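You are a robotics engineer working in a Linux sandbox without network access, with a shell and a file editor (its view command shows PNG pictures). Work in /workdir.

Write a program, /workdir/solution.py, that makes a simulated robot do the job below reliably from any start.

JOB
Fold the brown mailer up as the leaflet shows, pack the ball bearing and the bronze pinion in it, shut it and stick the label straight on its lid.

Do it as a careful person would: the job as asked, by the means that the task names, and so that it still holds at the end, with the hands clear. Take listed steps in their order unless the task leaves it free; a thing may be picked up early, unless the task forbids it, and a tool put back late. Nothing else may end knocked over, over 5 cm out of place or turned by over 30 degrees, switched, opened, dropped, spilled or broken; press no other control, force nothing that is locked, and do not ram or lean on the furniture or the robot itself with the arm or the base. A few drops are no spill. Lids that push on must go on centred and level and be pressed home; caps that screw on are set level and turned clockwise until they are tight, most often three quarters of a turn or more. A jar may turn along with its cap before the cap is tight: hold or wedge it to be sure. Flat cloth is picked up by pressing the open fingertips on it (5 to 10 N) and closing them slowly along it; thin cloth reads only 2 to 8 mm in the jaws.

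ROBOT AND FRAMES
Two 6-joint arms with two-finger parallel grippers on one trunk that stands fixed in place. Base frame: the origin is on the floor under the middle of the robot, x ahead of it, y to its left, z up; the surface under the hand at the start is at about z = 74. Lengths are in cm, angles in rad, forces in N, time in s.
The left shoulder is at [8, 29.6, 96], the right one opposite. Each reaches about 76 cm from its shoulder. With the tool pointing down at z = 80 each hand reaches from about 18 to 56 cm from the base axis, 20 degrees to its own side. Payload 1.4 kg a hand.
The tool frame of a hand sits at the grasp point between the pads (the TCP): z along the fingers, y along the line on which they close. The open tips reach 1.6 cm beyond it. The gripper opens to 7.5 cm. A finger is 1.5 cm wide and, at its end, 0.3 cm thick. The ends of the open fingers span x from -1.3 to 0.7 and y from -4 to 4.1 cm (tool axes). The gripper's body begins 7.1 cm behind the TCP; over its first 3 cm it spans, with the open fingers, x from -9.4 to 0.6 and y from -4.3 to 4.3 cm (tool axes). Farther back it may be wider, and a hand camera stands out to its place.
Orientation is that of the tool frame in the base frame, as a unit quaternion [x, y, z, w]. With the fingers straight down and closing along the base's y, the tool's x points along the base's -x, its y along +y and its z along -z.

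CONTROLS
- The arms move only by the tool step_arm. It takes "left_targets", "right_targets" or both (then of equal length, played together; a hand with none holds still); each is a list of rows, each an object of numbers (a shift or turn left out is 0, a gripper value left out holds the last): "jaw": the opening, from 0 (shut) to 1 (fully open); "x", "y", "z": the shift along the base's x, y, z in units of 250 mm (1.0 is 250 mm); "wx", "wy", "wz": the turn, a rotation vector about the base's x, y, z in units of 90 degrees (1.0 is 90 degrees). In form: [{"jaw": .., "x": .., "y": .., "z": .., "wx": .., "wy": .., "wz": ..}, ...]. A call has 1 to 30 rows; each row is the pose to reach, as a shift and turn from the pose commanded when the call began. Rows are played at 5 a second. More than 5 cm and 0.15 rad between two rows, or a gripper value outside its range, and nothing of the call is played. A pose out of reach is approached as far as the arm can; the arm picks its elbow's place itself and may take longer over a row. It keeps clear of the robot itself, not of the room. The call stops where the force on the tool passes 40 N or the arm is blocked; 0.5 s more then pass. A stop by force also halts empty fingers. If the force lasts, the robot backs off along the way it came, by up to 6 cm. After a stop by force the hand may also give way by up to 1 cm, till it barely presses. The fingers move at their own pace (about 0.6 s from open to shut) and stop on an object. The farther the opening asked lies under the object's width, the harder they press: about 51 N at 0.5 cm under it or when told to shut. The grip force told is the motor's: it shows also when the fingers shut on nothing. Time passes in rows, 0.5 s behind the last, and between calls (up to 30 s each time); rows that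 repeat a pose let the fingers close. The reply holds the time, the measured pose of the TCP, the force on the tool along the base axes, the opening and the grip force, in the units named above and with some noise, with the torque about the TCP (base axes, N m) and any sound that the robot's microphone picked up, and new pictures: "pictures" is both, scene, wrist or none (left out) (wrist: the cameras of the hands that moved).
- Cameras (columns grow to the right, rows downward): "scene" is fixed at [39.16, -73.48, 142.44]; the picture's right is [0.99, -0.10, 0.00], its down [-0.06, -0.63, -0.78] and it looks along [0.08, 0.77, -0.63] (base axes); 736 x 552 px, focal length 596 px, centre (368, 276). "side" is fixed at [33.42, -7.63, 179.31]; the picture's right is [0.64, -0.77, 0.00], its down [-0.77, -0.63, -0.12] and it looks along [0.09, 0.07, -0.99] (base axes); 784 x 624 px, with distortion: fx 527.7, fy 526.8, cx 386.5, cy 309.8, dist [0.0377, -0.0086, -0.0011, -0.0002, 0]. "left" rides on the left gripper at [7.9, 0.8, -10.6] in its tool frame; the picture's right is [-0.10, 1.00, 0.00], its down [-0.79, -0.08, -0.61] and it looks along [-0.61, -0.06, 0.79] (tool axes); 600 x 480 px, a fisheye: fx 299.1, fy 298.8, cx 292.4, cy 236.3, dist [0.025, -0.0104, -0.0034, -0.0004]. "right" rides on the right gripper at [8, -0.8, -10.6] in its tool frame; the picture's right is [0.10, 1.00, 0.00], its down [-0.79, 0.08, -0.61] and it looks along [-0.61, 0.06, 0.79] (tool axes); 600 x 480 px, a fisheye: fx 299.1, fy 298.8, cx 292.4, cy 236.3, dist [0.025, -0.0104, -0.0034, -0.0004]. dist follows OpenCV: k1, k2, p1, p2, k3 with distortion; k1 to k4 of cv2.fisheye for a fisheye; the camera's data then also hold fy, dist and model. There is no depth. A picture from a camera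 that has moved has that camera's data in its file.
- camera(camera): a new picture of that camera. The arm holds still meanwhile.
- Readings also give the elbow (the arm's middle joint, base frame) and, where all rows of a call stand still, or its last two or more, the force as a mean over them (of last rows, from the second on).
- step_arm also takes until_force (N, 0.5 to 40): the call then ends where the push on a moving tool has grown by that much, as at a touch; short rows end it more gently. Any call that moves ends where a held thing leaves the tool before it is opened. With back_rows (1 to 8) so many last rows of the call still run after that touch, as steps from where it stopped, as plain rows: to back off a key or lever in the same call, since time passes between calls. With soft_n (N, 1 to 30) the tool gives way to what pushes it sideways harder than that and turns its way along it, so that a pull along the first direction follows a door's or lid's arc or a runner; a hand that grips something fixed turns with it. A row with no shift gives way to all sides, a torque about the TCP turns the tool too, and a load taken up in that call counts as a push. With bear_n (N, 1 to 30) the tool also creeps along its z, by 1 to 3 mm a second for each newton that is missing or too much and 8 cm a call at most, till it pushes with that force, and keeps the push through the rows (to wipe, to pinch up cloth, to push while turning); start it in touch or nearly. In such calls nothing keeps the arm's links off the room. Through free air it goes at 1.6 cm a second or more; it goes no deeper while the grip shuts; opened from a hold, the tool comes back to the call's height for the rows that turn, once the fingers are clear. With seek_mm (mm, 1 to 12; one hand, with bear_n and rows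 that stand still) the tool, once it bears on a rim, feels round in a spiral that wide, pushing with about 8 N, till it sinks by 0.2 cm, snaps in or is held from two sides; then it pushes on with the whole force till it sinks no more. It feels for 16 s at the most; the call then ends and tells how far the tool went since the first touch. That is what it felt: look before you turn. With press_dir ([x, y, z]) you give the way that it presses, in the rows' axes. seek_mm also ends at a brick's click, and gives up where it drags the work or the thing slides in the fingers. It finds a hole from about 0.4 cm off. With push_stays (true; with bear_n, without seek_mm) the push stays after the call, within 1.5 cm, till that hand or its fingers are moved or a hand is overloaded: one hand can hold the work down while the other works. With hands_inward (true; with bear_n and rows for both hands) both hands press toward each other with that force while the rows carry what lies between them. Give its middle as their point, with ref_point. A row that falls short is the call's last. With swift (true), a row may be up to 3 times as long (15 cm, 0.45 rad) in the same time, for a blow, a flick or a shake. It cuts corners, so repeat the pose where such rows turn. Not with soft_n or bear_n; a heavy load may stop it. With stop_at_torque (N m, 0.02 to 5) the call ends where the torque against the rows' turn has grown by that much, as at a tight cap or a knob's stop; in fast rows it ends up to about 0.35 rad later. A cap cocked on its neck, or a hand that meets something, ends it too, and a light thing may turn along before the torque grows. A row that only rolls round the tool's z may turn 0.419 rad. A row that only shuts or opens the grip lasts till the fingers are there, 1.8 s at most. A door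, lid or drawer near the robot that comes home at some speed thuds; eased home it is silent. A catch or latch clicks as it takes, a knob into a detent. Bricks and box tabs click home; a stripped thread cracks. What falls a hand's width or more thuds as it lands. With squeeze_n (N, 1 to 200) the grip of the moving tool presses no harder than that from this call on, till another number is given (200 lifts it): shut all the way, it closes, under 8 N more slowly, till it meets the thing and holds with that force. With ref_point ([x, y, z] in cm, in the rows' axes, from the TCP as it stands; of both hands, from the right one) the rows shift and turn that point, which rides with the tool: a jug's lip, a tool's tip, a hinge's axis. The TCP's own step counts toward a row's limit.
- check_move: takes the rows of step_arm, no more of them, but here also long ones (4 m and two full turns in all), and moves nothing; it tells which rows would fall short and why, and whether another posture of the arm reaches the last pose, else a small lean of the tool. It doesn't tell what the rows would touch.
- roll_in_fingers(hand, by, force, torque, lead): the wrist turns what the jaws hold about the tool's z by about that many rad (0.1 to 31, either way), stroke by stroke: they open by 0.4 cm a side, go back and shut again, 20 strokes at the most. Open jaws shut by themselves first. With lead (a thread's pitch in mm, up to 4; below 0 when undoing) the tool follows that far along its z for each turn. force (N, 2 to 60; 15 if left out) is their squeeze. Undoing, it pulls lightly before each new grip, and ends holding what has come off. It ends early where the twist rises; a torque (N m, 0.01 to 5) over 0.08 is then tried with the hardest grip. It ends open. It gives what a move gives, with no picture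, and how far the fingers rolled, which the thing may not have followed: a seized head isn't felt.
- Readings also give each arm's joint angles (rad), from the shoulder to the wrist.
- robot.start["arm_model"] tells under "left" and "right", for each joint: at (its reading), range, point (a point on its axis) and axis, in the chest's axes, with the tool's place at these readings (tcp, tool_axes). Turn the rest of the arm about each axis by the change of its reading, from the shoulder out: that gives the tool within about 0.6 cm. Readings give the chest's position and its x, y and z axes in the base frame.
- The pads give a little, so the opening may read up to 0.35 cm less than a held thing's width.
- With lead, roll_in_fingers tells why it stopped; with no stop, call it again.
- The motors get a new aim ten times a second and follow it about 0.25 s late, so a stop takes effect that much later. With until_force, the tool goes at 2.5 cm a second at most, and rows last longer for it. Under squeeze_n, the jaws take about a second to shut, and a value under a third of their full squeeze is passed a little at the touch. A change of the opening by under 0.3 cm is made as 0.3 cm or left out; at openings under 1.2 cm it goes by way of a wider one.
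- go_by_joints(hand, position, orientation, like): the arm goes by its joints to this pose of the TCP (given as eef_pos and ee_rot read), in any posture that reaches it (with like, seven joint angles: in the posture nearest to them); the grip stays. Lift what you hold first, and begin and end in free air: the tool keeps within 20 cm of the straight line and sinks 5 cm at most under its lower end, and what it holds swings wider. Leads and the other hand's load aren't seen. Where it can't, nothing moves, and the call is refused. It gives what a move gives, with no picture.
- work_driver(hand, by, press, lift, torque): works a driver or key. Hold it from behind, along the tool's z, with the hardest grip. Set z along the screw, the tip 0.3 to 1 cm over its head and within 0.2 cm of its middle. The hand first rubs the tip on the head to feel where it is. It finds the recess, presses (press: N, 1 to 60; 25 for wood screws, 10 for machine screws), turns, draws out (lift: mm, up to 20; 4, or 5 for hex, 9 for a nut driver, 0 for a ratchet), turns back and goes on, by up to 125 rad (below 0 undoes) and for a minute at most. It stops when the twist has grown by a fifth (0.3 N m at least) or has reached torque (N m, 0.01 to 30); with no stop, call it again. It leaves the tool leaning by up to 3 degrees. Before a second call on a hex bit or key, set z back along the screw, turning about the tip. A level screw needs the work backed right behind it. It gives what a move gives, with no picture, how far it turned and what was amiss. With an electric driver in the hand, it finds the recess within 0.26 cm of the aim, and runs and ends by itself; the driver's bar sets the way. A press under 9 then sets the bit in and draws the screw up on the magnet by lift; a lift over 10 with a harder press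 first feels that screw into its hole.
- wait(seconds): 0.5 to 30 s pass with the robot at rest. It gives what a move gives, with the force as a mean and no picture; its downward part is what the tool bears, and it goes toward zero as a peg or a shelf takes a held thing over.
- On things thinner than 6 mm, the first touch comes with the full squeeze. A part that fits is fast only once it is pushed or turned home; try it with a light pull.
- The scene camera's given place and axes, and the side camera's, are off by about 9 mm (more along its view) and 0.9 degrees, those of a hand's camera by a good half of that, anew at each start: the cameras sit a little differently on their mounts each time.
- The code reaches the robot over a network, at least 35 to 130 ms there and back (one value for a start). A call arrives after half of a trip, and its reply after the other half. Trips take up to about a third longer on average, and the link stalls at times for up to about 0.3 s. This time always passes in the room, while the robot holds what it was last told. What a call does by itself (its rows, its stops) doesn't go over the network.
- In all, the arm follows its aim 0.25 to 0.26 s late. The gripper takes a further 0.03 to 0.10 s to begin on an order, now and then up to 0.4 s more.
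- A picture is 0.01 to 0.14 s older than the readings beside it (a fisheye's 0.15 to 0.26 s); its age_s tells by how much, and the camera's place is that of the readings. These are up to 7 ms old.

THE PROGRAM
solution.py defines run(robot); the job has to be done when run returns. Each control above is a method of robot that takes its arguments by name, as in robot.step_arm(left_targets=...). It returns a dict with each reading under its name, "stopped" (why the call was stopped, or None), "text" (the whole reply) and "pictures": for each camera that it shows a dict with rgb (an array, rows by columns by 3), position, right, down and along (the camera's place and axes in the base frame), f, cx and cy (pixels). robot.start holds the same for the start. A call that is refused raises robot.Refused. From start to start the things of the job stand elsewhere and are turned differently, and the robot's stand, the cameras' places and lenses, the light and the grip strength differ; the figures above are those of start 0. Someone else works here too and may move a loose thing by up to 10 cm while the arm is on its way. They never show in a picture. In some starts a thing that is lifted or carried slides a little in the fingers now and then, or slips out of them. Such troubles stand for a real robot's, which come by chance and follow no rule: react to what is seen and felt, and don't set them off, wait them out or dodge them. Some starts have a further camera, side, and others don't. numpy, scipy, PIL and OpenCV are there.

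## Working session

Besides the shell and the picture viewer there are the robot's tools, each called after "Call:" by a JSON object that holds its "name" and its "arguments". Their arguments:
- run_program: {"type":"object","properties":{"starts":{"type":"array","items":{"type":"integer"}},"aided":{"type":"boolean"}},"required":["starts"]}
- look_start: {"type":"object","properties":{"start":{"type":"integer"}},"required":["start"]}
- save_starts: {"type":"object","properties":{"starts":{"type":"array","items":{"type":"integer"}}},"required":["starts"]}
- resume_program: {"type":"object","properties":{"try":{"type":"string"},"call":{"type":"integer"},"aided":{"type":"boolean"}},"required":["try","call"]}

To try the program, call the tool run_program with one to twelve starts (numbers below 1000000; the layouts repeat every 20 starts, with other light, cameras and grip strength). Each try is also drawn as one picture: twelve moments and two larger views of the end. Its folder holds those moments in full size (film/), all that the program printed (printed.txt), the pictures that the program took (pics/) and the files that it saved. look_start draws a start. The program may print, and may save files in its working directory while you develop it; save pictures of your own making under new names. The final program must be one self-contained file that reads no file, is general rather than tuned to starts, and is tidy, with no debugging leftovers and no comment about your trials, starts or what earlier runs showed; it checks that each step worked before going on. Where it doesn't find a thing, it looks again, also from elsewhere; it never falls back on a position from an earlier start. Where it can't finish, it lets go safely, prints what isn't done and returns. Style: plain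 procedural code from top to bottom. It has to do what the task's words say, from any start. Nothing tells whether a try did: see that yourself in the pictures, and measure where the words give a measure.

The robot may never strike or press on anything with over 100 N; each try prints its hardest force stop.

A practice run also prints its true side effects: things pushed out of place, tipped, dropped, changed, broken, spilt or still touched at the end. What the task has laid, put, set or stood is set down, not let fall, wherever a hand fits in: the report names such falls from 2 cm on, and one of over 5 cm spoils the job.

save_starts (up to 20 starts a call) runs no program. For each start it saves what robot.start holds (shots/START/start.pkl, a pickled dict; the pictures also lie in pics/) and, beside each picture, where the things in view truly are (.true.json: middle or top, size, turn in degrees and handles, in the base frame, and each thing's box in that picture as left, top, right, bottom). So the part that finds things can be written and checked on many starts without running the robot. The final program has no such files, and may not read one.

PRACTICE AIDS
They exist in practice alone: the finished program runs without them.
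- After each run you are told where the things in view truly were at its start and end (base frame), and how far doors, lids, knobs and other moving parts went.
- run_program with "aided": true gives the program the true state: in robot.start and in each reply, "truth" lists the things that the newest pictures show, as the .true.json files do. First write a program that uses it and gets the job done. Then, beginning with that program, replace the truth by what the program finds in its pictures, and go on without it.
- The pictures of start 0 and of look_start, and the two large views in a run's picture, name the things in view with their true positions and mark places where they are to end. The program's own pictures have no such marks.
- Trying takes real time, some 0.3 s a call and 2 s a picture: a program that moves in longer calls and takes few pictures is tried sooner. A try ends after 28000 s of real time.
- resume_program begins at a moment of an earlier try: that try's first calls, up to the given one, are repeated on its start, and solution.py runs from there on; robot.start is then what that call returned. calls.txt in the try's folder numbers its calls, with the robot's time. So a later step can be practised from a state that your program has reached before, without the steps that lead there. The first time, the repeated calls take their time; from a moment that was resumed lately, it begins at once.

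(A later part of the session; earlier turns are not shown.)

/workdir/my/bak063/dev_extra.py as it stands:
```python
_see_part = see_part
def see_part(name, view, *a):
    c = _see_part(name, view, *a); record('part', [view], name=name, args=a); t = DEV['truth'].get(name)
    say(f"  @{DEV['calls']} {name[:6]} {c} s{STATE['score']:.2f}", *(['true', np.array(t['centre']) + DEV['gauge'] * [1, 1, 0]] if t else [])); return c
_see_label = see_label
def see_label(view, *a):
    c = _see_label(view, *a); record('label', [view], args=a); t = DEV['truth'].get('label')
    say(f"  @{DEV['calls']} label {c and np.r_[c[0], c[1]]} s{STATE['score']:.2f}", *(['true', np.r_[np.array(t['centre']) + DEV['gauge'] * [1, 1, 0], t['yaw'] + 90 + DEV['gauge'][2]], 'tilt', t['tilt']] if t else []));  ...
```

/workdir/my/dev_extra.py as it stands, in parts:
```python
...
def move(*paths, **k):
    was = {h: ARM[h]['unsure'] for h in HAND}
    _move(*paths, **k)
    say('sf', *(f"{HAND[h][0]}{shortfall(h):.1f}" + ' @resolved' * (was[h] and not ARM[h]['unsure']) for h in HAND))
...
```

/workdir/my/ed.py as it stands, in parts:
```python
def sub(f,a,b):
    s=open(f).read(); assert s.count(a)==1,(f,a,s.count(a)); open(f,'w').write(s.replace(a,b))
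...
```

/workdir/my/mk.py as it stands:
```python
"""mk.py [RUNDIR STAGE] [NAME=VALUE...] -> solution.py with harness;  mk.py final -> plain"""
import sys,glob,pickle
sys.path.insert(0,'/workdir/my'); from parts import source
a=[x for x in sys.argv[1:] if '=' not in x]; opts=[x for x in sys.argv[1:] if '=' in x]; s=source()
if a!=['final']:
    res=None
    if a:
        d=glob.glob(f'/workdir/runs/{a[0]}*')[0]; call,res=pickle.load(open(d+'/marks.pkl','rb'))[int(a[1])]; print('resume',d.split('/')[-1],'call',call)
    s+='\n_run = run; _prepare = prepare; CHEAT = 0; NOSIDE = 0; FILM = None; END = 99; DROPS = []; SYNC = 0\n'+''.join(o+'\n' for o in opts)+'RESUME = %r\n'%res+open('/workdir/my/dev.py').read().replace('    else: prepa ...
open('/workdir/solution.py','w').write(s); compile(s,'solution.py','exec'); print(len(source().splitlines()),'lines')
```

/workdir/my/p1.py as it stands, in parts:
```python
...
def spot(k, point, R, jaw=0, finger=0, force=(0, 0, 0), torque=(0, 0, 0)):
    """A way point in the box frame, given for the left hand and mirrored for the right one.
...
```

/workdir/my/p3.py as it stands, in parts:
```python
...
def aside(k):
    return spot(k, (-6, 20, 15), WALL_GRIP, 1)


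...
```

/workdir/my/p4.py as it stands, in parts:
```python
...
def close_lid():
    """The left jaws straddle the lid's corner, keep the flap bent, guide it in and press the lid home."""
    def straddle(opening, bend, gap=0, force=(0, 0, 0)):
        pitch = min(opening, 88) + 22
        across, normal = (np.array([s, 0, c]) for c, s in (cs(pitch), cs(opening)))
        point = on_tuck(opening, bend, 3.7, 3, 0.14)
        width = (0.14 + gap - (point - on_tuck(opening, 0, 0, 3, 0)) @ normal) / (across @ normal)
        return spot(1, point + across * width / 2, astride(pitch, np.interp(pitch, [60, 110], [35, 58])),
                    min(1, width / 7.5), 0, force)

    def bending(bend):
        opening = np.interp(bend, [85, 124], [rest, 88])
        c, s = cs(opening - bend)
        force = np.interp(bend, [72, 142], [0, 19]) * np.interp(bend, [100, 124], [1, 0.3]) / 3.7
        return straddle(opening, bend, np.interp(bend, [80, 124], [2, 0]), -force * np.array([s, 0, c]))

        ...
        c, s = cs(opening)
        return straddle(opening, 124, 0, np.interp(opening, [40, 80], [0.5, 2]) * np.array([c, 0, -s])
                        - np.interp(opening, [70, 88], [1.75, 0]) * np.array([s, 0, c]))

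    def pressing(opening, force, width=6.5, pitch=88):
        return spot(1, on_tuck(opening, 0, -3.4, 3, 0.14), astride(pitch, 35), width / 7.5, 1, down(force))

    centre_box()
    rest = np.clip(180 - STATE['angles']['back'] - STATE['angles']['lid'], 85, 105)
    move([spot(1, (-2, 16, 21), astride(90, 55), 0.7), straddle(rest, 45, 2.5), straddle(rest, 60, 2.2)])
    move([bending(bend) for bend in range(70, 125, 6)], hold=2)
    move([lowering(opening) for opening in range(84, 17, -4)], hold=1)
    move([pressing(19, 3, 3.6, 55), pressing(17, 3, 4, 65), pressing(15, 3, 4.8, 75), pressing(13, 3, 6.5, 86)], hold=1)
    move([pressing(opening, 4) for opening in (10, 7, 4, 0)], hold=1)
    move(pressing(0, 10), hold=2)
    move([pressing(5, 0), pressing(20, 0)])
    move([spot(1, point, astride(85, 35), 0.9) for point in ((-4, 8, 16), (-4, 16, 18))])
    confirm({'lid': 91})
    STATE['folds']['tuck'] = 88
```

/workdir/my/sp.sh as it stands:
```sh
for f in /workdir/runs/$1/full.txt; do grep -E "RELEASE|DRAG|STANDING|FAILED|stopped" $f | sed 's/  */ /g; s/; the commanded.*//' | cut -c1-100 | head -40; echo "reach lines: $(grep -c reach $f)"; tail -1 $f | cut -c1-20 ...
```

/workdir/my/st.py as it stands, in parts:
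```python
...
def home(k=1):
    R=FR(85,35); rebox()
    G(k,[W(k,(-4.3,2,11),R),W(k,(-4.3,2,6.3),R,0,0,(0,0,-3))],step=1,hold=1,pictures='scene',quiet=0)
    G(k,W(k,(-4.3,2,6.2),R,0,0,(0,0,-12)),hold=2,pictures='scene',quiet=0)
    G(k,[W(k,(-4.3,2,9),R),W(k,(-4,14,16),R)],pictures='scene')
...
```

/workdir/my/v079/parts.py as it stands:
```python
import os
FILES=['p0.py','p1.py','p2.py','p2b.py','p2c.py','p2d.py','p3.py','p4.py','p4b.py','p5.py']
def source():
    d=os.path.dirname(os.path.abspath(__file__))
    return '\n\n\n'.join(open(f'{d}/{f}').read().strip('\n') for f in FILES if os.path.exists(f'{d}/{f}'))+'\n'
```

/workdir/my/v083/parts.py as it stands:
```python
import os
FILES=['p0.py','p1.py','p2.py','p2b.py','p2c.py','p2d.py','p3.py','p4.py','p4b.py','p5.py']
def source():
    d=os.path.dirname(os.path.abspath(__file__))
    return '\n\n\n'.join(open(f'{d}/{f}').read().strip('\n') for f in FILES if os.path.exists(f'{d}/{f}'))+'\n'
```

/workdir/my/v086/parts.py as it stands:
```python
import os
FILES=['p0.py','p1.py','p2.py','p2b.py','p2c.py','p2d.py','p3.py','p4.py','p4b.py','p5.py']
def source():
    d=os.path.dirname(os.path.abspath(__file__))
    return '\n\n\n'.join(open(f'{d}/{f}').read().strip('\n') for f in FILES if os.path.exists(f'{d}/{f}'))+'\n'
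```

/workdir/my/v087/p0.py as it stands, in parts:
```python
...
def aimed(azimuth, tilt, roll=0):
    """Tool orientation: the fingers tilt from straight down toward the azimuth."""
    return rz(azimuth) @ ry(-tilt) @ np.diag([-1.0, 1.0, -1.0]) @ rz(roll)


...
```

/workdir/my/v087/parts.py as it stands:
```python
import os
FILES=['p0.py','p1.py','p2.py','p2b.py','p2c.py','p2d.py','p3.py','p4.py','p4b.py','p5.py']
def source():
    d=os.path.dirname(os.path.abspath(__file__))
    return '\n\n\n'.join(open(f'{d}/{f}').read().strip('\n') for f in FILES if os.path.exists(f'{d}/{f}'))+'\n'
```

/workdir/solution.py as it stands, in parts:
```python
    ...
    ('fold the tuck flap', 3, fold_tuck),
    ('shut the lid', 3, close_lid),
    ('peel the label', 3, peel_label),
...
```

Call:
{"name": "resume_program", "arguments": {"try": "088_start33306", "call": 303, "aided": true}}

```text
start 33306: the program ran to its end; ended at 739 s after 242 calls; force stops 0; side effects: rp bearing was dropped, not set down; rp pinion was dropped, not set down; ball bearing was let fall 6 cm into its place; bronze pinion was let fall 6 cm into its place; picture: runs/094_start33306/film.png
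truly, at the start (base frame, cm): brown mailer middle [45.4, 4.3, 74.1], turned -113.0 degrees; ball bearing middle [46.0, 34.4, 76.0], turned -86.0 degrees; brown mailer inside top [45.8, 4.2, 74.3], turned -113.0 degrees; bronze pinion middle [55.9, 35.1, 76.0], turned -86.0 degrees; label middle [48.5, -27.5, 81.5], turned -68.0 degrees; brown mailer right front ear middle [32.7, -2.9, 74.1], turned to -0.0 degrees (shut 90.0, open 0.0); brown mailer left front ear middle [41.9, 18.5, 74.1], turned to -0.0 degrees (shut 90.0, open 0.0); brown mailer right wall top middle [39.2, -10.2, 74.1], turned to 0.0 degrees (shut 90.0, open 0.0); brown mailer right inner wall middle [37.9, -13.2, 74.1], turned to 0.0 degrees (shut 90.0, open 0.0); brown mailer right outer wall middle [40.5, -7.1, 74.1], turned to -0.0 degrees (shut 90.0, open 0.0); parts board middle [50.9, 34.7, 74.6], turned -86.0 degrees; brown mailer front wall middle [37.2, 7.9, 74.1], turned to 0.0 degrees (shut 90.0, open 0.0); brown mailer left inner wall middle [53.0, 21.9, 74.1], turned to 0.0 degrees (shut 90.0, open 0.0); brown mailer left wall top middle [51.7, 18.8, 74.1], turned to 0.0 degrees (shut 90.0, open 0.0); brown mailer left outer wall middle [50.3, 15.7, 74.1], turned to -0.0 degrees (shut 90.0, open 0.0); brown mailer right back ear middle [48.9, -9.8, 74.1], turned to 0.0 degrees (shut 90.0, open 0.0)
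truly, at the end (base frame, cm): brown mailer middle [41.9, 4.0, 74.1], turned -90.0 degrees; ball bearing middle [44.0, 6.2, 75.1], turned 10.0 degrees; bronze pinion middle [39.4, 2.4, 75.1], turned -124.0 degrees; label middle [48.5, -27.5, 81.5], turned -68.0 degrees; brown mailer left lid wing middle [41.6, 12.2, 81.8], turned to 91.5 degrees (shut 90.0, open 0.0); brown mailer left wall top middle [41.9, 13.0, 80.2], turned to 93.5 degrees (shut 90.0, open 0.0); label feeder middle [52.7, -25.8, 77.7], turned -68.0 degrees; brown mailer left outer wall middle [41.9, 13.4, 77.2], turned to 89.6 degrees (shut 90.0, open 0.0); brown mailer right lid wing middle [41.6, -4.1, 81.8], turned to 92.0 degrees (shut 90.0, open 0.0); brown mailer left inner wall middle [41.9, 12.7, 77.2], turned to 85.8 degrees (shut 90.0, open 0.0); brown mailer right wall top middle [41.9, -5.0, 80.3], turned to 89.5 degrees (shut 90.0, open 0.0); parts board middle [50.9, 34.7, 74.6], turned -86.0 degrees; brown mailer tuck flap middle [35.9, 4.0, 85.7], turned to 61.0 degrees (shut 90.0, open 0.0); brown mailer right outer wall middle [41.9, -5.3, 77.2], turned to 89.6 degrees (shut 90.0, open 0.0); brown mailer right inner wall middle [41.9, -4.6, 77.3], turned to 89.8 degrees (shut 90.0, open 0.0); brown mailer lid middle [43.0, 4.0, 83.6], turned to 53.7 degrees (shut 90.0, open 0.0)
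truly, parts that move: brown mailer right front ear turns from 90 (shut) to 0 (open) degrees: -0 at the start, -0 to 89.5 on the way, 89.5 at the end; brown mailer left front ear turns from 90 (shut) to 0 (open) degrees: -0 at the start, -0 to 89.5 on the way, 89.5 at the end; brown mailer right wall top turns from 90 (shut) to 0 (open) degrees: 0 at the start, 0 to 89.7 on the way, 89.5 at the end; brown mailer right inner wall turns from 90 (shut) to 0 (open) degrees: 0 at the start, 0 to 89.8 on the way, 89.8 at the end; brown mailer right outer wall turns from 90 (shut) to 0 (open) degrees: -0 at the start, -0 to 90.4 on the way, 89.6 at the end; brown mailer front wall turns from 90 (shut) to 0 (open) degrees: 0 at the start, 0 to 91.3 on the way, 90.9 at the end; brown mailer left inner wall turns from 90 (shut) to 0 (open) degrees: 0 at the start, 0 to 89.3 on the way, 85.8 at the end; brown mailer left wall top turns from 90 (shut) to 0 (open) degrees: 0 at the start, 0 to 94.7 on the way, 93.5 at the end
Could not shut the lid: the lid did not stay folded.
Could not shut the lid: the lid did not stay folded.
Could not shut the lid: the lid did not stay folded.
Not done: shut the lid, peel the label, stick the label on
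```

```bash
cd /workdir/my; sh sp.sh '094_*'; grep -E "@.* (bronze|ball b) \[" ../runs/094*/full.txt | sed 's/  */ /g' | head -24
```

```text
 RELEASE at 11
 @344 STANDING ball b [42.5 17.7 97. ] s0.78 true [41.9 17.6 76.6] 90
 DRAG [ 1.7 17. 5.2] [ 1.4 20. 5.2]
 @372 STANDING ball b [33.5 17.1 97. ] s0.80 true [33.1 17. 76.6] 90
 DRAG [-7.3 16.4 5.2] [-7.7 19.4 5.2]
 RELEASE at 6.2
 RELEASE at 9.6
 RELEASE at 5.5
 DRAG [-2.6 3.1 1.7] [-1.6 -2.3]
 FAILED RuntimeError('the lid did not stay folded')
 FAILED RuntimeError('the lid did not stay folded')
 FAILED RuntimeError('the lid did not stay folded')
reach lines: 0
END [41.8  3.7 -0.9] t0 
 @307 ball b [46. 34. 76.] s0.95 true [45.9 34.1 76. ] 0
 @314 ball b [45.8 33.8 76. ] s0.90 true [45.9 34.1 76. ] 0
 @344 STANDING ball b [42.5 17.7 97. ] s0.78 true [41.9 17.6 76.6] 90
 @372 STANDING ball b [33.5 17.1 97. ] s0.80 true [33.1 17. 76.6] 90
 @379 ball b [32. 20.2 74.8] s0.97 true [31.9 19.9 74.8] 180
 @386 ball b [31.6 20.5 74.8] s0.86 true [31.9 19.9 74.8] 180
 @393 ball b [42.3 2.9 74.8] s0.91 true [42.3 3. 75.1] 0
 @402 bronze [56. 34.6 76. ] s0.92 true [55.8 34.8 76. ] 0
 @409 bronze [56.1 34.5 76. ] s0.89 true [55.8 34.8 76. ] 0
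 @416 bronze [37.8 15.8 74.8] s0.69 true [37.9 15.5 74.8] 180
 @423 bronze [37.7 15.5 74.8] s0.93 true [37.9 15.5 74.8] 180
 @430 bronze [38. 2.8 74.8] s0.67 true [37.6 2.4 76.1] 21
 @441 bronze [38.8 -1.7 74.8] s0.75 true [38.8 -1.7 75.1] 0
```

```bash
cd /workdir/my; awk '/^== 14/{p=1} p' ../runs/094*/full.txt | sed 's/ moved [^]]*\]//; s/  */ /g' | awk '/^sf/{printf " %s\n",$2; next} /^[0-9]/{printf "%s ",$0; next} {print}' | cut -c1-150 | sed -n '8,36p'
```

```text
 @485 box [40.8 3.8 -0.6] n640 ERR [-0.1 0.2 0.3] [40.9 3.7 -0.9] t0 liw=86 lwt=94 LI=-8 TU=73 | lwt:89/94 LI:-8/-8
 seen TU 73 want 73 true 73
== 15 shut the lid @ 485
486 l F[4 1 0] w5.66 g0  l0.1
487 l F[1 3 5] w3.59 g2  l1.7
488 l F[-2 1 5] w3.59 g2  l0.7
489 l F[-1 0 1] w6.55 g1  l0.6
490 l F[-1 2 9] w6.55 g0  l0.6
491 l F[-2 1 14] w6.55 g0  l0.5
492 l F[-1 1 -1] w6.55 g0  l0.5
493 l F[ 1 0 -2] w6.86 g0  l0.2
 @497 box [42.4 3.6 -4.6] n608 ERR [-0.1 -0. 0.3] [42.4 3.6 -4.9] t0 BA=91 LI=51 TU=57 | lwt:89/94 LI:87/51 TU:88/57
 seen LI 52 want 91 true 51
 FAILED RuntimeError('the lid did not stay folded')
498 l F[-2 -1 -1] w7.49 g0  l0.2
499 l F[-3 -1 -2] w7.49 g0  l0.3
500 r F[-1 1 -1] w1.09 g0  l0.3
501 r F[-2 1 -2] w7.45 g0  l0.3
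 @505 box [42.3 3.6 -4.5] n616 ERR [-0.1 0. 0.4] [42.4 3.6 -4.9] t0 | lwt:89/94 LI:51/51
== 15 shut the lid @ 505
506 l F[5 0 2] w5.89 g0  l0.4
507 l F[-5 0 0] w3.55 g0  l0.7
508 l F[-2 1 8] w3.55 g0  l0.6
509 l F[-1 1 1] w6.55 g0  l0.8
510 l F[ 0 2 10] w6.51 g0  l0.5
511 l F[-1 1 15] w6.51 g0  l0.6
512 l F[-1 -1 -1] w6.55 g0  l0.3
513 l F[3 0 0] w6.83 g0  l0.1
 @517 box [42. 3.7 -2.4] n411 ERR [-0. 0. 0.5] [42. 3.7 -2.9] t0 LI=53 TU=61 | lwt:89/94 LI:88/53 TU:86/61
```

```bash
cd /workdir/my; for f in ../runs/07[7-9]*/full.txt ../runs/08[0-2]*/full.txt; do awk '/^== 15/{p=1;next} /^== 16/{p=0} p' $f | awk '/^sf/{printf "%s ",$2} /^[0-9]/&&n++<3{printf "%s ",$(NF-1)} /moved/{match($0,/moved [^]]*]/); print substr($0,RSTART,RLENGTH)}'; done | sed 's/  */ /g' | head -24; python3 mk.py 094_ 15 END=16 'FILM=(15,15,5)'; sed -i "s/('shut the lid', 3,/('shut the lid', 1,/" ../solution.py; head -3 ../runs/094*/calls.txt
```

```text
w5.6 l0.0 w3.56 l1.1 w3.54 l0.7 l0.5 l0.5 l0.5 l0.1 l0.1 moved [ 0.5 -0. -1. ]
w5.65 l0.2 w3.53 l1.4 w3.49 l0.7 l0.4 l0.4 l0.6 l0.3 l0.2 moved [ 0.6 0. -1. ]
w5.6 l0.2 w3.57 l1.3 w3.53 l0.7 l0.6 l0.4 l0.5 l0.2 l0.0 moved [ 0.4 -0. -1. ]
w5.67 l0.2 w3.54 l1.1 w3.54 l0.8 l0.6 l0.5 l0.5 l0.4 l0.3 moved [ 0.3 -0.1 -0.6]
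w5.59 l0.3 w3.57 l1.1 w3.53 l0.7 l0.6 l0.6 l0.6 l0.3 l0.3 moved [ 0.3 0. -0.8]
w5.63 l0.1 w3.54 l1.2 w3.54 l0.8 l0.4 l0.5 l0.6 l0.3 l0.1 moved [ 0.3 -0. -0.8]
w5.6 l0.5 w3.57 l1.3 w3.57 l0.7 l0.6 l0.6 l0.7 l0.1 l0.4 moved [ 0.2 -0. -1. ]
w5.64 l0.4 w3.6 l1.1 w3.51 l0.8 l0.5 l0.5 l0.6 l0.2 l0.6 moved [ 0.3 -0. -0.4]
w5.64 l0.2 w3.6 l1.3 w3.5 l1.0 l0.5 l0.5 l0.5 l0.2 l0.2 moved [ 0.1 -0. -0.4]
w5.59 l0.2 w3.57 l0.9 w3.57 l0.9 l0.7 l0.6 l0.6 l0.2 l0.2 moved [ 0.1 0. -0.2]
w5.67 l0.1 w3.62 l1.3 w3.54 l0.7 l0.4 l0.4 l0.6 l0.1 l0.0 moved [ 0.4 -0. -0.9]
w5.62 l0.2 w3.56 l1.1 w3.53 l0.9 l0.7 l0.5 l0.6 l0.1 l0.3 moved [ 0.1 0. -0.3]
w5.59 l0.3 w3.55 l1.2 w3.54 l0.7 l0.5 l0.6 l0.5 l0.2 l0.3 moved [ 0.6 -0. -1.3]
w5.6 l0.1 w3.56 l1.0 w3.58 l0.8 l0.6 l0.5 l0.6 l0.2 l0.1 moved [ 0. 0. -0.2]
w5.55 l0.1 w3.62 l0.8 w3.58 l0.5 l0.6 l0.5 l0.5 l0.1 l0.1 moved [-0.2 0. 0.5]
w5.64 l0.2 w3.56 l1.3 w3.54 l0.5 l0.6 l0.4 l0.4 l0.2 l0.5 moved [ 0.5 -0. -0.8]
w5.63 l0.2 w3.54 l1.1 w3.52 l0.6 l0.4 l0.4 l0.5 l0.2 l0.3 moved [ 0.5 0. -1.1]
w5.62 l0.5 w3.56 l1.2 w3.53 l0.5 l0.5 l0.5 l0.4 l0.2 l0.1 moved [ 0.4 -0.1 -0.9]
w5.58 l0.0 w3.53 l1.2 w3.53 l0.7 l0.5 l0.4 l0.4 l0.3 l0.1 moved [ 0.4 -0.1 -0.6]
w5.61 l0.6 w3.57 l1.2 w3.57 l0.7 l0.5 l0.4 l0.5 l0.1 l0.4 moved [ 0.4 -0. -0.6]
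w5.6 l0.2 w3.56 l1.1 w3.54 l0.6 l0.6 l0.4 l0.5 l0.1 l0.1 moved [ 0.5 0.1 -1.3]
w5.59 l0.2 w3.53 l0.8 w3.55 l0.8 l0.6 l0.5 l0.7 l0.2 l0.1 moved [ 0.1 0. -0.2]
resume 094_start33306 call 485
1491 lines
1 2.2 s step_arm
2 2.3 s camera
3 2.3 s camera
```

Call:
{"name": "resume_program", "arguments": {"try": "094_start33306", "call": 485, "aided": true}}

```text
start 33306: the program ran to its end; ended at 671 s after 18 calls; force stops 0; side effects: rp bearing was dropped, not set down; rp pinion was dropped, not set down; ball bearing was let fall 6 cm into its place; bronze pinion was let fall 6 cm into its place; picture: runs/095_start33306/film.png
truly, at the start (base frame, cm): brown mailer middle [45.4, 4.3, 74.1], turned -113.0 degrees; ball bearing middle [46.0, 34.4, 76.0], turned -86.0 degrees; brown mailer inside top [45.8, 4.2, 74.3], turned -113.0 degrees; bronze pinion middle [55.9, 35.1, 76.0], turned -86.0 degrees; label middle [48.5, -27.5, 81.5], turned -68.0 degrees; brown mailer right front ear middle [32.7, -2.9, 74.1], turned to -0.0 degrees (shut 90.0, open 0.0); brown mailer left front ear middle [41.9, 18.5, 74.1], turned to -0.0 degrees (shut 90.0, open 0.0); brown mailer right wall top middle [39.2, -10.2, 74.1], turned to 0.0 degrees (shut 90.0, open 0.0); brown mailer right inner wall middle [37.9, -13.2, 74.1], turned to 0.0 degrees (shut 90.0, open 0.0); brown mailer right outer wall middle [40.5, -7.1, 74.1], turned to -0.0 degrees (shut 90.0, open 0.0); parts board middle [50.9, 34.7, 74.6], turned -86.0 degrees; brown mailer front wall middle [37.2, 7.9, 74.1], turned to 0.0 degrees (shut 90.0, open 0.0); brown mailer left inner wall middle [53.0, 21.9, 74.1], turned to 0.0 degrees (shut 90.0, open 0.0); brown mailer left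 wall top middle [51.7, 18.8, 74.1], turned to 0.0 degrees (shut 90.0, open 0.0); brown mailer left outer wall middle [50.3, 15.7, 74.1], turned to -0.0 degrees (shut 90.0, open 0.0); brown mailer right back ear middle [48.9, -9.8, 74.1], turned to 0.0 degrees (shut 90.0, open 0.0)
truly, at the end (base frame, cm): brown mailer middle [41.6, 4.0, 74.1], turned -91.0 degrees; label middle [48.5, -27.5, 81.5], turned -68.0 degrees; brown mailer left wall top middle [41.8, 13.0, 80.2], turned to 93.6 degrees (shut 90.0, open 0.0); brown mailer right wall top middle [41.4, -5.0, 80.3], turned to 89.5 degrees (shut 90.0, open 0.0); brown mailer left outer wall middle [41.8, 13.3, 77.2], turned to 89.6 degrees (shut 90.0, open 0.0); brown mailer left lid wing middle [41.8, 12.1, 77.8], turned to 91.6 degrees (shut 90.0, open 0.0); brown mailer left inner wall middle [41.8, 12.6, 77.2], turned to 85.7 degrees (shut 90.0, open 0.0); brown mailer right outer wall middle [41.4, -5.4, 77.2], turned to 89.5 degrees (shut 90.0, open 0.0); brown mailer right lid wing middle [41.4, -4.1, 77.8], turned to 92.1 degrees (shut 90.0, open 0.0); brown mailer right inner wall middle [41.4, -4.6, 77.3], turned to 89.8 degrees (shut 90.0, open 0.0); brown mailer lid middle [41.6, 4.0, 80.0], turned to 91.1 degrees (shut 90.0, open 0.0); brown mailer front wall middle [35.6, 4.1, 77.2], turned to 89.1 degrees (shut 90.0, open 0.0); brown mailer tuck flap middle [35.9, 4.1, 77.1], turned to 88.5 degrees (shut 90.0, open 0.0); brown mailer back wall middle [47.4, 3.9, 77.2], turned to 91.2 degrees (shut 90.0, open 0.0); parts board middle [50.9, 34.7, 74.6], turned -86.0 degrees; label feeder middle [52.7, -25.8, 77.7], turned -68.0 degrees
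truly, parts that move: brown mailer right front ear turns from 90 (shut) to 0 (open) degrees: -0 at the start, -0 to -0 on the way, -0 at the end; brown mailer left front ear turns from 90 (shut) to 0 (open) degrees: -0 at the start, -0 to 89.5 on the way, 89.5 at the end; brown mailer right wall top turns from 90 (shut) to 0 (open) degrees: 0 at the start, 0 to 89.7 on the way, 89.5 at the end; brown mailer right inner wall turns from 90 (shut) to 0 (open) degrees: 0 at the start, 0 to 89.8 on the way, 89.8 at the end; brown mailer right outer wall turns from 90 (shut) to 0 (open) degrees: -0 at the start, -0 to 90.4 on the way, 89.5 at the end; brown mailer front wall turns from 90 (shut) to 0 (open) degrees: 0 at the start, 0 to 90.1 on the way, 89.1 at the end; brown mailer left inner wall turns from 90 (shut) to 0 (open) degrees: 0 at the start, 0 to 89.3 on the way, 85.7 at the end; brown mailer left wall top turns from 90 (shut) to 0 (open) degrees: 0 at the start, 0 to 94.7 on the way, 93.6 at the end
```

```bash
cd /workdir/my; grep -v "^sf" ../runs/095*/full.txt | sed 's/ z\[[^]]*\]//; s/  */ /g; s/ g[0-9]* / /' | cut -c1-120 | head -24
```

```text
== 15 shut the lid @ 485
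486 l F[-5 -2 -1] w5.26 ltip[-2.2 16.1 20.8] [40.9 3.7 -0.9] t0 rfe=90 lfe=90 rwt=90 riw=90 row=90 FR=90 liw=86 lwt=94 l
487 l F[2 0 1] w5.66 ltip[ 6.9 2.9 19.3] [40.9 3.7 -0.9] t0 
488 l F[2 1 2] w5.38 ltip[ 5.7 3.2 17.1] [40.9 3.7 -0.9] t0 LI=4 TU=85
489 l F[0 2 4] w3.55 ltip[ 4.1 3.1 16.4] [40.9 3.7 -0.9] t0 LI=9 TU=108
490 l F[2 0 2] w3.55 ltip[-0.4 3.1 13.8] [40.9 3.7 -0.9] t0 LI=32 TU=110
491 l F[0 1 3] w3.55 ltip[-2.5 3 11.3] [40.9 3.7 -0.9] t0 LI=50
492 l F[ 0 -1 2] w3.55 ltip[-3.9 3 7.9] [41. 3.8 -1.9] t0 LI=71 TU=109
493 l F[-1 0 5] w3.55 ltip[-4.1 2.9 7.4] [41.5 3.7 -1.9] t0 LI=74
494 l F[-3 0 2] w4.02 ltip[-4.4 3.4 7.7] [41.5 3.7 -1.9] t0 LI=75 TU=101
495 l F[-1 0 1] w6.47 ltip[-5.4 3.3 7.6] [41.5 3.7 -1.9] t0 LI=78 TU=100
496 l F[1 1 4] w6.47 ltip[-5.7 3.3 5.9] [41.5 3.7 -1.9] t0 LI=91 TU=88
497 l F[ 0 1 10] w6.47 ltip[-5.9 3.5 5.8] [41.5 3.7 -1.9] t0 
498 l F[-2 0 -1] w6.47 ltip[-5.4 3 9 ] [41.5 3.7 -1.9] t0 
499 l F[-2 -2 -2] w6.75 ltip[-5 16.1 18 ] [41.5 3.7 -1.9] t0 
 @503 box [41.4 3.7 -1.9] moved [ 0.6 -0.1 -1.3] n723 ERR [-0.1 0.1 0. ] [41.5 3.7 -1.9] t0 | lwt:89/94 LI:91/91
 seen LI 94 want 91 true 91
END [41.5 3.7 -1.9] t0 
```

```bash
cd /workdir/my; python3 - <<'E'
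from ed import *
sub('p4.py','''    """The left jaws straddle the lid's corner, keep the flap bent, guide it in and press the lid home."""
''','''    """The left jaws straddle the lid's corner, keep the flap bent, guide it in and press the lid home.

    The right fingers lie behind the box, which the flap's spring would otherwise push away.
    """
''')
sub('p4.py','''        opening = np.interp(bend, [85, 124], [rest, 88])''','''        opening = np.interp(bend, [85, 124], [rest, min(rest, 88)])''')
sub('p4.py','''STATE['angles']['lid'], 85, 105)
''','''STATE['angles']['lid'], 35, 105)
    behind = [spot(-1, point, aimed(-92, lean, -90))
              for point, lean in (((2, 18, 16), 35), ((9, 10, 11), 55), ((8.5, 1.5, 3.3), 60), ((6.7, 1.5, 3.3), 60))]
    move(behind, step=2, hold=1)
''')
sub('p4.py','''for opening in range(84, 17, -4)], hold=1)''','''for opening in range(84, 17, -4) if opening < rest], hold=1)''')
sub('p4.py','''((-4, 8, 16), (-4, 16, 18))])''','''((-4, 8, 16), (-4, 16, 18))], behind[::-1] + [aside(-1)])''')
E
for a in "2 2" "7 7" "16 16"; do set -- $a; python3 dry2.py $1 "usecal($2)" 2>&1 | grep -A7 -iE "shut the lid|^ *15" | cut -c1-200 | head -10; done
```

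```text
(no output)
```

```bash
cd /workdir/my; python3 dry2.py 2 "usecal(2)" 2>&1 | tail -12 | cut -c1-220
```

```text
1 crease the back wall right table -6.5 58 plate
2 fold the front wall right table -3.9 65 plate
9 fold the right wall right table -0.6 166 plate
16 peel the label right feeder 0.6 278 fp row 4 [ 44.5 -35.   82.9] [ 51.5 -31.8  77.7]
calls 300
```

```bash
cd /workdir/my; python3 mk.py 094_ 15; cat > s15.sh <<'E'
for f in /workdir/runs/$1/full.txt; do awk '/^== 15/{p=1;next} /^== 16/{p=0} p' $f | awk '/^sf/{printf "%s/%s ",$2,$3} /reach|stopped|FAILED/{print substr($0,1,150)} /moved/{match($0,/moved [^]]*]/); print substr($0,RSTART,RLENGTH)} /seen/{print}'; done | sed 's/  */ /g' | head -${2:-24}
E
```

```text
resume 094_start33306 call 485
1497 lines
```

Call:
{"name": "resume_program", "arguments": {"try": "094_start33306", "call": 485, "aided": true}}

```text
start 33306: the program ran to its end; ended at 802 s after 90 calls; force stops 0; side effects: rp bearing was dropped, not set down; rp pinion was dropped, not set down; ball bearing was let fall 6 cm into its place; bronze pinion was let fall 6 cm into its place; picture: runs/096_start33306/film.png
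truly, at the start (base frame, cm): brown mailer middle [45.4, 4.3, 74.1], turned -113.0 degrees; ball bearing middle [46.0, 34.4, 76.0], turned -86.0 degrees; brown mailer inside top [45.8, 4.2, 74.3], turned -113.0 degrees; bronze pinion middle [55.9, 35.1, 76.0], turned -86.0 degrees; label middle [48.5, -27.5, 81.5], turned -68.0 degrees; brown mailer right front ear middle [32.7, -2.9, 74.1], turned to -0.0 degrees (shut 90.0, open 0.0); brown mailer left front ear middle [41.9, 18.5, 74.1], turned to -0.0 degrees (shut 90.0, open 0.0); brown mailer right wall top middle [39.2, -10.2, 74.1], turned to 0.0 degrees (shut 90.0, open 0.0); brown mailer right inner wall middle [37.9, -13.2, 74.1], turned to 0.0 degrees (shut 90.0, open 0.0); brown mailer right outer wall middle [40.5, -7.1, 74.1], turned to -0.0 degrees (shut 90.0, open 0.0); parts board middle [50.9, 34.7, 74.6], turned -86.0 degrees; brown mailer front wall middle [37.2, 7.9, 74.1], turned to 0.0 degrees (shut 90.0, open 0.0); brown mailer left inner wall middle [53.0, 21.9, 74.1], turned to 0.0 degrees (shut 90.0, open 0.0); brown mailer left wall top middle [51.7, 18.8, 74.1], turned to 0.0 degrees (shut 90.0, open 0.0); brown mailer left outer wall middle [50.3, 15.7, 74.1], turned to -0.0 degrees (shut 90.0, open 0.0); brown mailer right back ear middle [48.9, -9.8, 74.1], turned to 0.0 degrees (shut 90.0, open 0.0)
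truly, at the end (base frame, cm): brown mailer middle [42.4, 1.2, 74.1], turned -76.0 degrees; brown mailer inside top [42.8, 1.3, 74.3], turned -76.0 degrees; label middle [42.6, -1.1, 80.2], turned -76.0 degrees; brown mailer right wall top middle [44.6, -7.6, 80.3], turned to 89.1 degrees (shut 90.0, open 0.0); brown mailer right front ear middle [41.4, -8.3, 77.1], turned to 89.5 degrees (shut 90.0, open 0.0); brown mailer right outer wall middle [44.7, -7.9, 77.2], turned to 89.5 degrees (shut 90.0, open 0.0); label feeder middle [52.7, -25.8, 77.7], turned -68.0 degrees; brown mailer right lid wing middle [44.4, -6.7, 77.8], turned to 91.9 degrees (shut 90.0, open 0.0); brown mailer right inner wall middle [44.5, -7.2, 77.3], turned to 90.3 degrees (shut 90.0, open 0.0); brown mailer lid middle [42.5, 1.2, 80.0], turned to 91.1 degrees (shut 90.0, open 0.0); brown mailer front wall middle [36.7, -0.2, 77.2], turned to 89.2 degrees (shut 90.0, open 0.0); brown mailer tuck flap middle [37.0, -0.1, 77.1], turned to 88.5 degrees (shut 90.0, open 0.0); brown mailer left wall top middle [40.3, 10.0, 80.2], turned to 93.2 degrees (shut 90.0, open 0.0); parts board middle [50.9, 34.7, 74.6], turned -86.0 degrees; brown mailer left outer wall middle [40.2, 10.3, 77.2], turned to 89.6 degrees (shut 90.0, open 0.0); brown mailer back wall middle [48.1, 2.6, 77.2], turned to 91.2 degrees (shut 90.0, open 0.0)
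truly, parts that move: brown mailer right front ear turns from 90 (shut) to 0 (open) degrees: -0 at the start, -0 to 89.5 on the way, 89.5 at the end; brown mailer left front ear turns from 90 (shut) to 0 (open) degrees: -0 at the start, -0 to 89.5 on the way, 89.5 at the end; brown mailer right wall top turns from 90 (shut) to 0 (open) degrees: 0 at the start, 0 to 89.6 on the way, 89.1 at the end; brown mailer right inner wall turns from 90 (shut) to 0 (open) degrees: 0 at the start, 0 to 90.3 on the way, 90.3 at the end; brown mailer right outer wall turns from 90 (shut) to 0 (open) degrees: -0 at the start, -0 to 90.4 on the way, 89.5 at the end; brown mailer front wall turns from 90 (shut) to 0 (open) degrees: 0 at the start, 0 to 91.3 on the way, 89.2 at the end; brown mailer left inner wall turns from 90 (shut) to 0 (open) degrees: 0 at the start, 0 to 86.1 on the way, 86.1 at the end; brown mailer left wall top turns from 90 (shut) to 0 (open) degrees: 0 at the start, 0 to 93.6 on the way, 93.2 at the end
Could not shut the lid: the lid did not stay folded.
```

```bash
cd /workdir/my; sh s15.sh '096_*'; python3 - <<'E'
from PIL import Image; import glob
fs=sorted(glob.glob('/workdir/runs/096*/film/*'))[1:4]; print(fs)
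ims=[Image.open(f).crop((150,100,550,420)) for f in fs]; W=Image.new('RGB',(1200,320))
for i,m in enumerate(ims): W.paste(m,(400*i,0))
W.save('a.png')
E
```

```text
l0.2/r0.5 l0.2/r0.5 l0.8/r0.5 l0.6/r0.5 l1.2/r0.5 l0.8/r0.5 l0.9/r0.5 l0.6/r0.5 l0.2/r0.2 moved [-1.8 0.4 7.1]
 seen LI 52 want 91 true 52
 FAILED RuntimeError('the lid did not stay folded')
l0.2/r0.1 l0.4/r0.1 l0.4/r0.0 l0.4/r0.2 moved [-0.1 0. 0.1]
l0.1/r0.3 l0.7/r0.7 l0.2/r0.0 moved [-0.5 0.3 2.7]
l0.2/r0.7 l0.3/r0.7 l0.8/r0.7 l1.0/r0.7 l0.8/r0.7 l0.6/r0.7 l0.7/r0.7 l0.3/r0.7 l0.1/r0.1 moved [ 0. -0. -1.]
 seen LI 91 want 91 true 91
['/workdir/runs/096_start33306/film/01_677s.png', '/workdir/runs/096_start33306/film/02_677s.png', '/workdir/runs/096_start33306/film/03_686s.png']
```

View /workdir/my/a.png

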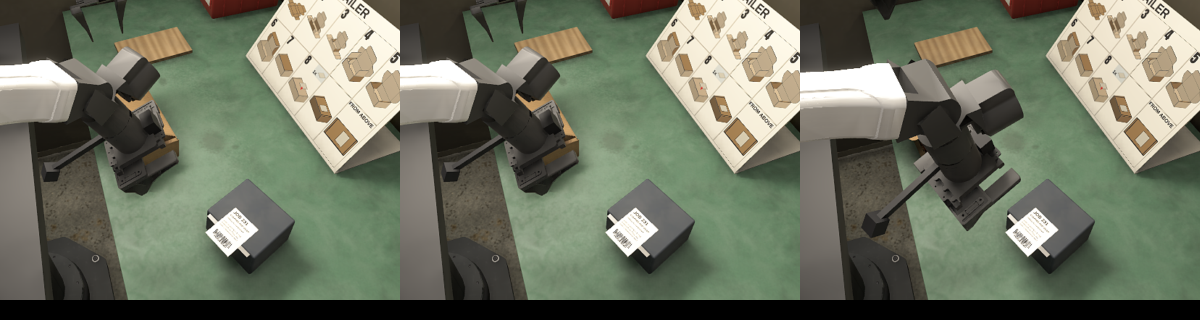

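```bash
cd /workdir/my; python3 mk.py 094_ 15 END=16 "FILM=(15,15,99,'both')"; sed -i "s/('shut the lid', 3,/('shut the lid', 1,/" ../solution.py
```

```text
resume 094_start33306 call 485
1497 lines
```

Call:
{"name": "resume_program", "arguments": {"try": "094_start33306", "call": 485, "aided": true}}

```text
start 33306: the program ran to its end; ended at 687 s after 22 calls; force stops 0; side effects: rp bearing was dropped, not set down; rp pinion was dropped, not set down; ball bearing was let fall 6 cm into its place; bronze pinion was let fall 6 cm into its place; picture: runs/097_start33306/film.png
truly, at the start (base frame, cm): brown mailer middle [45.4, 4.3, 74.1], turned -113.0 degrees; ball bearing middle [46.0, 34.4, 76.0], turned -86.0 degrees; brown mailer inside top [45.8, 4.2, 74.3], turned -113.0 degrees; bronze pinion middle [55.9, 35.1, 76.0], turned -86.0 degrees; label middle [48.5, -27.5, 81.5], turned -68.0 degrees; brown mailer right front ear middle [32.7, -2.9, 74.1], turned to -0.0 degrees (shut 90.0, open 0.0); brown mailer left front ear middle [41.9, 18.5, 74.1], turned to -0.0 degrees (shut 90.0, open 0.0); brown mailer right wall top middle [39.2, -10.2, 74.1], turned to 0.0 degrees (shut 90.0, open 0.0); brown mailer right inner wall middle [37.9, -13.2, 74.1], turned to 0.0 degrees (shut 90.0, open 0.0); brown mailer right outer wall middle [40.5, -7.1, 74.1], turned to -0.0 degrees (shut 90.0, open 0.0); parts board middle [50.9, 34.7, 74.6], turned -86.0 degrees; brown mailer front wall middle [37.2, 7.9, 74.1], turned to 0.0 degrees (shut 90.0, open 0.0); brown mailer left inner wall middle [53.0, 21.9, 74.1], turned to 0.0 degrees (shut 90.0, open 0.0); brown mailer left wall top middle [51.7, 18.8, 74.1], turned to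 0.0 degrees (shut 90.0, open 0.0); brown mailer left outer wall middle [50.3, 15.7, 74.1], turned to -0.0 degrees (shut 90.0, open 0.0); brown mailer right back ear middle [48.9, -9.8, 74.1], turned to 0.0 degrees (shut 90.0, open 0.0)
truly, at the end (base frame, cm): brown mailer middle [41.7, 3.8, 74.1], turned -95.0 degrees; ball bearing middle [44.0, 5.9, 75.1], turned 7.0 degrees; brown mailer inside top [42.1, 3.7, 74.3], turned -95.0 degrees; bronze pinion middle [39.3, 2.4, 75.1], turned -128.0 degrees; label middle [48.5, -27.5, 81.5], turned -68.0 degrees; brown mailer left lid wing middle [42.2, 11.9, 82.0], turned to 91.5 degrees (shut 90.0, open 0.0); brown mailer left wall top middle [42.6, 12.8, 80.2], turned to 93.6 degrees (shut 90.0, open 0.0); label feeder middle [52.7, -25.8, 77.7], turned -68.0 degrees; brown mailer right lid wing middle [40.7, -4.3, 82.0], turned to 92.0 degrees (shut 90.0, open 0.0); brown mailer right wall top middle [40.9, -5.2, 80.3], turned to 89.5 degrees (shut 90.0, open 0.0); brown mailer left outer wall middle [42.6, 13.1, 77.2], turned to 89.6 degrees (shut 90.0, open 0.0); parts board middle [50.9, 34.7, 74.6], turned -86.0 degrees; brown mailer left inner wall middle [42.5, 12.4, 77.2], turned to 85.8 degrees (shut 90.0, open 0.0); brown mailer tuck flap middle [35.8, 4.3, 86.3], turned to 56.6 degrees (shut 90.0, open 0.0); brown mailer right outer wall middle [40.8, -5.5, 77.2], turned to 89.6 degrees (shut 90.0, open 0.0); brown mailer right inner wall middle [40.9, -4.8, 77.3], turned to 89.8 degrees (shut 90.0, open 0.0)
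truly, parts that move: brown mailer right front ear turns from 90 (shut) to 0 (open) degrees: -0 at the start, -0 to -0 on the way, -0 at the end; brown mailer left front ear turns from 90 (shut) to 0 (open) degrees: -0 at the start, -0 to 89.5 on the way, 89.5 at the end; brown mailer right wall top turns from 90 (shut) to 0 (open) degrees: 0 at the start, 0 to 89.6 on the way, 89.5 at the end; brown mailer right inner wall turns from 90 (shut) to 0 (open) degrees: 0 at the start, 0 to 89.8 on the way, 89.8 at the end; brown mailer right outer wall turns from 90 (shut) to 0 (open) degrees: -0 at the start, -0 to 89.6 on the way, 89.6 at the end; brown mailer front wall turns from 90 (shut) to 0 (open) degrees: 0 at the start, 0 to 91.3 on the way, 90.9 at the end; brown mailer left inner wall turns from 90 (shut) to 0 (open) degrees: 0 at the start, 0 to 85.8 on the way, 85.8 at the end; brown mailer left wall top turns from 90 (shut) to 0 (open) degrees: 0 at the start, 0 to 93.6 on the way, 93.6 at the end
Could not shut the lid: the lid did not stay folded.
Not done: shut the lid, peel the label, stick the label on
```

```bash
cd /workdir/my; grep -v "^sf" ../runs/097*/full.txt | sed 's/ z\[[^]]*\]//; s/  */ /g; s/ g[0-9]* / /' | cut -c1-120 | head -14; ls ../runs/097*/pics | grep png | tr '\n' ' '
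```

```text
== 15 shut the lid @ 485
486 r F[-4 -1 1] w0.0 rtip[ 8.1 -3.9 5.5] [40.9 3.7 -0.9] t0 rfe=90 lfe=90 rwt=90 riw=90 row=90 FR=90 liw=86 lwt=94 low=
487 r F[ 5 1 -2] w0.0 rtip[ 6.7 -1.3 2.8] [40.8 3.7 -1.9] t0 
488 l F[5 1 1] w5.66 ltip[ 6.8 3 18.6] [40.8 3.7 -1.9] t0 
489 l F[2 4 6] w3.59 ltip[ 3.7 3.2 16.6] [40.8 3.7 -1.9] t0 LI=13 TU=97
490 l F[-2 -1 5] w3.59 ltip[-5.2 3 6.7] [41.7 3.4 -5.9] t0 FR=91 LI=79 TU=84
491 l F[-1 1 2] w6.55 ltip[-5.8 3.4 7.5] [41.6 3.5 -5.9] t0 TU=72
492 l F[-1 2 8] w6.55 ltip[-6.2 3.1 6.6] [41.6 3.5 -5.9] t0 LI=86 TU=55
493 l F[-1 1 14] w6.55 ltip[-6.2 3.3 6.4] [41.6 3.5 -5.9] t0 TU=49
494 l F[-2 0 -1] w6.55 ltip[-5.4 2.9 9.3] [41.6 3.5 -5.9] t0 LI=69 TU=56
495 l F[ 0 0 -2] w6.86 r F[2 0 1] w7.49 g0 ltip[-6.3 15.9 17.9] rtip[ -4.8 -20.3 15 ] z[ 24.2 2.3 -51.5] [41.6 3.5 -5.9]
 @499 box [41.6 3.4 -6.1] moved [ 0.8 -0.4 -5.5] n496 ERR [-0. -0.1 -0.2] [41.6 3.5 -5.9] t0 | lwt:89/94 LI:92/52 TU:84/
 seen LI 52 want 91 true 52
 FAILED RuntimeError('the lid did not stay folded')
536_right.png 537_right.png 537_scene.png 538_right.png 538_scene.png 539_left.png 539_scene.png 540_left.png 540_scene.png 541_left.png 541_scene.png 542_left.png 542_scene.png 543_left.png 543_scene.png 544_left.png 544_scene.png 545_left.png 545_scene.png 546_left.png 546_right.png 546_scene.png 547_scene.png 548_side.png 549_left.png 550_right.png 551_left.png 551_scene.png 552_left.png 552_scene.png 553_right.png 553_scene.png 554_right.png 554_scene.png 555_scene.png 556_side.png 557_left.png 558_right.png 
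```

```bash
cd /workdir/my; python3 - <<'E'
from ed import *
sub('p4.py','np.interp(bend, [85, 124], [rest, min(rest, 88)])','np.interp(bend, [74, 92, 124], np.minimum(rest, [105, 86, 78]))')
sub('p4.py','range(84, 17, -4) if','range(76, 17, -4) if')
E
python3 mk.py 094_ 15 END=16 "FILM=(15,15,99,'both')"; sed -i "s/('shut the lid', 3,/('shut the lid', 1,/" ../solution.py
```

```text
resume 094_start33306 call 485
1497 lines
```

Call:
{"name": "resume_program", "arguments": {"try": "094_start33306", "call": 485, "aided": true}}

```text
start 33306: the program ran to its end; ended at 677 s after 14 calls; force stops 0; side effects: rp bearing was dropped, not set down; rp pinion was dropped, not set down; ball bearing was let fall 6 cm into its place; bronze pinion was let fall 6 cm into its place; picture: runs/098_start33306/film.png
truly, at the start (base frame, cm): brown mailer middle [45.4, 4.3, 74.1], turned -113.0 degrees; ball bearing middle [46.0, 34.4, 76.0], turned -86.0 degrees; brown mailer inside top [45.8, 4.2, 74.3], turned -113.0 degrees; bronze pinion middle [55.9, 35.1, 76.0], turned -86.0 degrees; label middle [48.5, -27.5, 81.5], turned -68.0 degrees; brown mailer right front ear middle [32.7, -2.9, 74.1], turned to -0.0 degrees (shut 90.0, open 0.0); brown mailer left front ear middle [41.9, 18.5, 74.1], turned to -0.0 degrees (shut 90.0, open 0.0); brown mailer right wall top middle [39.2, -10.2, 74.1], turned to 0.0 degrees (shut 90.0, open 0.0); brown mailer right inner wall middle [37.9, -13.2, 74.1], turned to 0.0 degrees (shut 90.0, open 0.0); brown mailer right outer wall middle [40.5, -7.1, 74.1], turned to -0.0 degrees (shut 90.0, open 0.0); parts board middle [50.9, 34.7, 74.6], turned -86.0 degrees; brown mailer front wall middle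 [37.2, 7.9, 74.1], turned to 0.0 degrees (shut 90.0, open 0.0); brown mailer left inner wall middle [53.0, 21.9, 74.1], turned to 0.0 degrees (shut 90.0, open 0.0); brown mailer left wall top middle [51.7, 18.8, 74.1], turned to 0.0 degrees (shut 90.0, open 0.0); brown mailer left outer wall middle [50.3, 15.7, 74.1], turned to -0.0 degrees (shut 90.0, open 0.0); brown mailer right back ear middle [48.9, -9.8, 74.1], turned to 0.0 degrees (shut 90.0, open 0.0)
truly, at the end (base frame, cm): brown mailer middle [40.9, 4.1, 74.1], turned -91.0 degrees; label middle [48.5, -27.5, 81.5], turned -68.0 degrees; brown mailer left wall top middle [41.0, 13.1, 80.2], turned to 93.6 degrees (shut 90.0, open 0.0); brown mailer right wall top middle [40.8, -5.0, 80.3], turned to 89.6 degrees (shut 90.0, open 0.0); brown mailer right outer wall middle [40.8, -5.3, 77.2], turned to 89.5 degrees (shut 90.0, open 0.0); brown mailer left outer wall middle [41.0, 13.4, 77.2], turned to 89.6 degrees (shut 90.0, open 0.0); brown mailer right lid wing middle [40.8, -4.1, 77.8], turned to 92.1 degrees (shut 90.0, open 0.0); brown mailer right inner wall middle [40.8, -4.6, 77.3], turned to 89.8 degrees (shut 90.0, open 0.0); brown mailer left lid wing middle [41.0, 12.2, 77.8], turned to 91.6 degrees (shut 90.0, open 0.0); brown mailer left inner wall middle [41.0, 12.7, 77.2], turned to 85.7 degrees (shut 90.0, open 0.0); brown mailer lid middle [40.9, 4.1, 80.0], turned to 91.0 degrees (shut 90.0, open 0.0); brown mailer front wall middle [35.0, 4.1, 77.2], turned to 89.1 degrees (shut 90.0, open 0.0); brown mailer tuck flap middle [35.3, 4.1, 77.1], turned to 88.5 degrees (shut 90.0, open 0.0); label feeder middle [52.7, -25.8, 77.7], turned -68.0 degrees; brown mailer back wall middle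 [46.7, 4.0, 77.2], turned to 91.3 degrees (shut 90.0, open 0.0); parts board middle [50.9, 34.7, 74.6], turned -86.0 degrees
truly, parts that move: brown mailer right front ear turns from 90 (shut) to 0 (open) degrees: -0 at the start, -0 to -0 on the way, -0 at the end; brown mailer left front ear turns from 90 (shut) to 0 (open) degrees: -0 at the start, -0 to 89.5 on the way, 89.5 at the end; brown mailer right wall top turns from 90 (shut) to 0 (open) degrees: 0 at the start, 0 to 89.6 on the way, 89.6 at the end; brown mailer right inner wall turns from 90 (shut) to 0 (open) degrees: 0 at the start, 0 to 89.8 on the way, 89.8 at the end; brown mailer right outer wall turns from 90 (shut) to 0 (open) degrees: -0 at the start, -0 to 89.5 on the way, 89.5 at the end; brown mailer front wall turns from 90 (shut) to 0 (open) degrees: 0 at the start, 0 to 89.5 on the way, 89.1 at the end; brown mailer left inner wall turns from 90 (shut) to 0 (open) degrees: 0 at the start, 0 to 85.7 on the way, 85.7 at the end; brown mailer left wall top turns from 90 (shut) to 0 (open) degrees: 0 at the start, 0 to 93.6 on the way, 93.6 at the end
```

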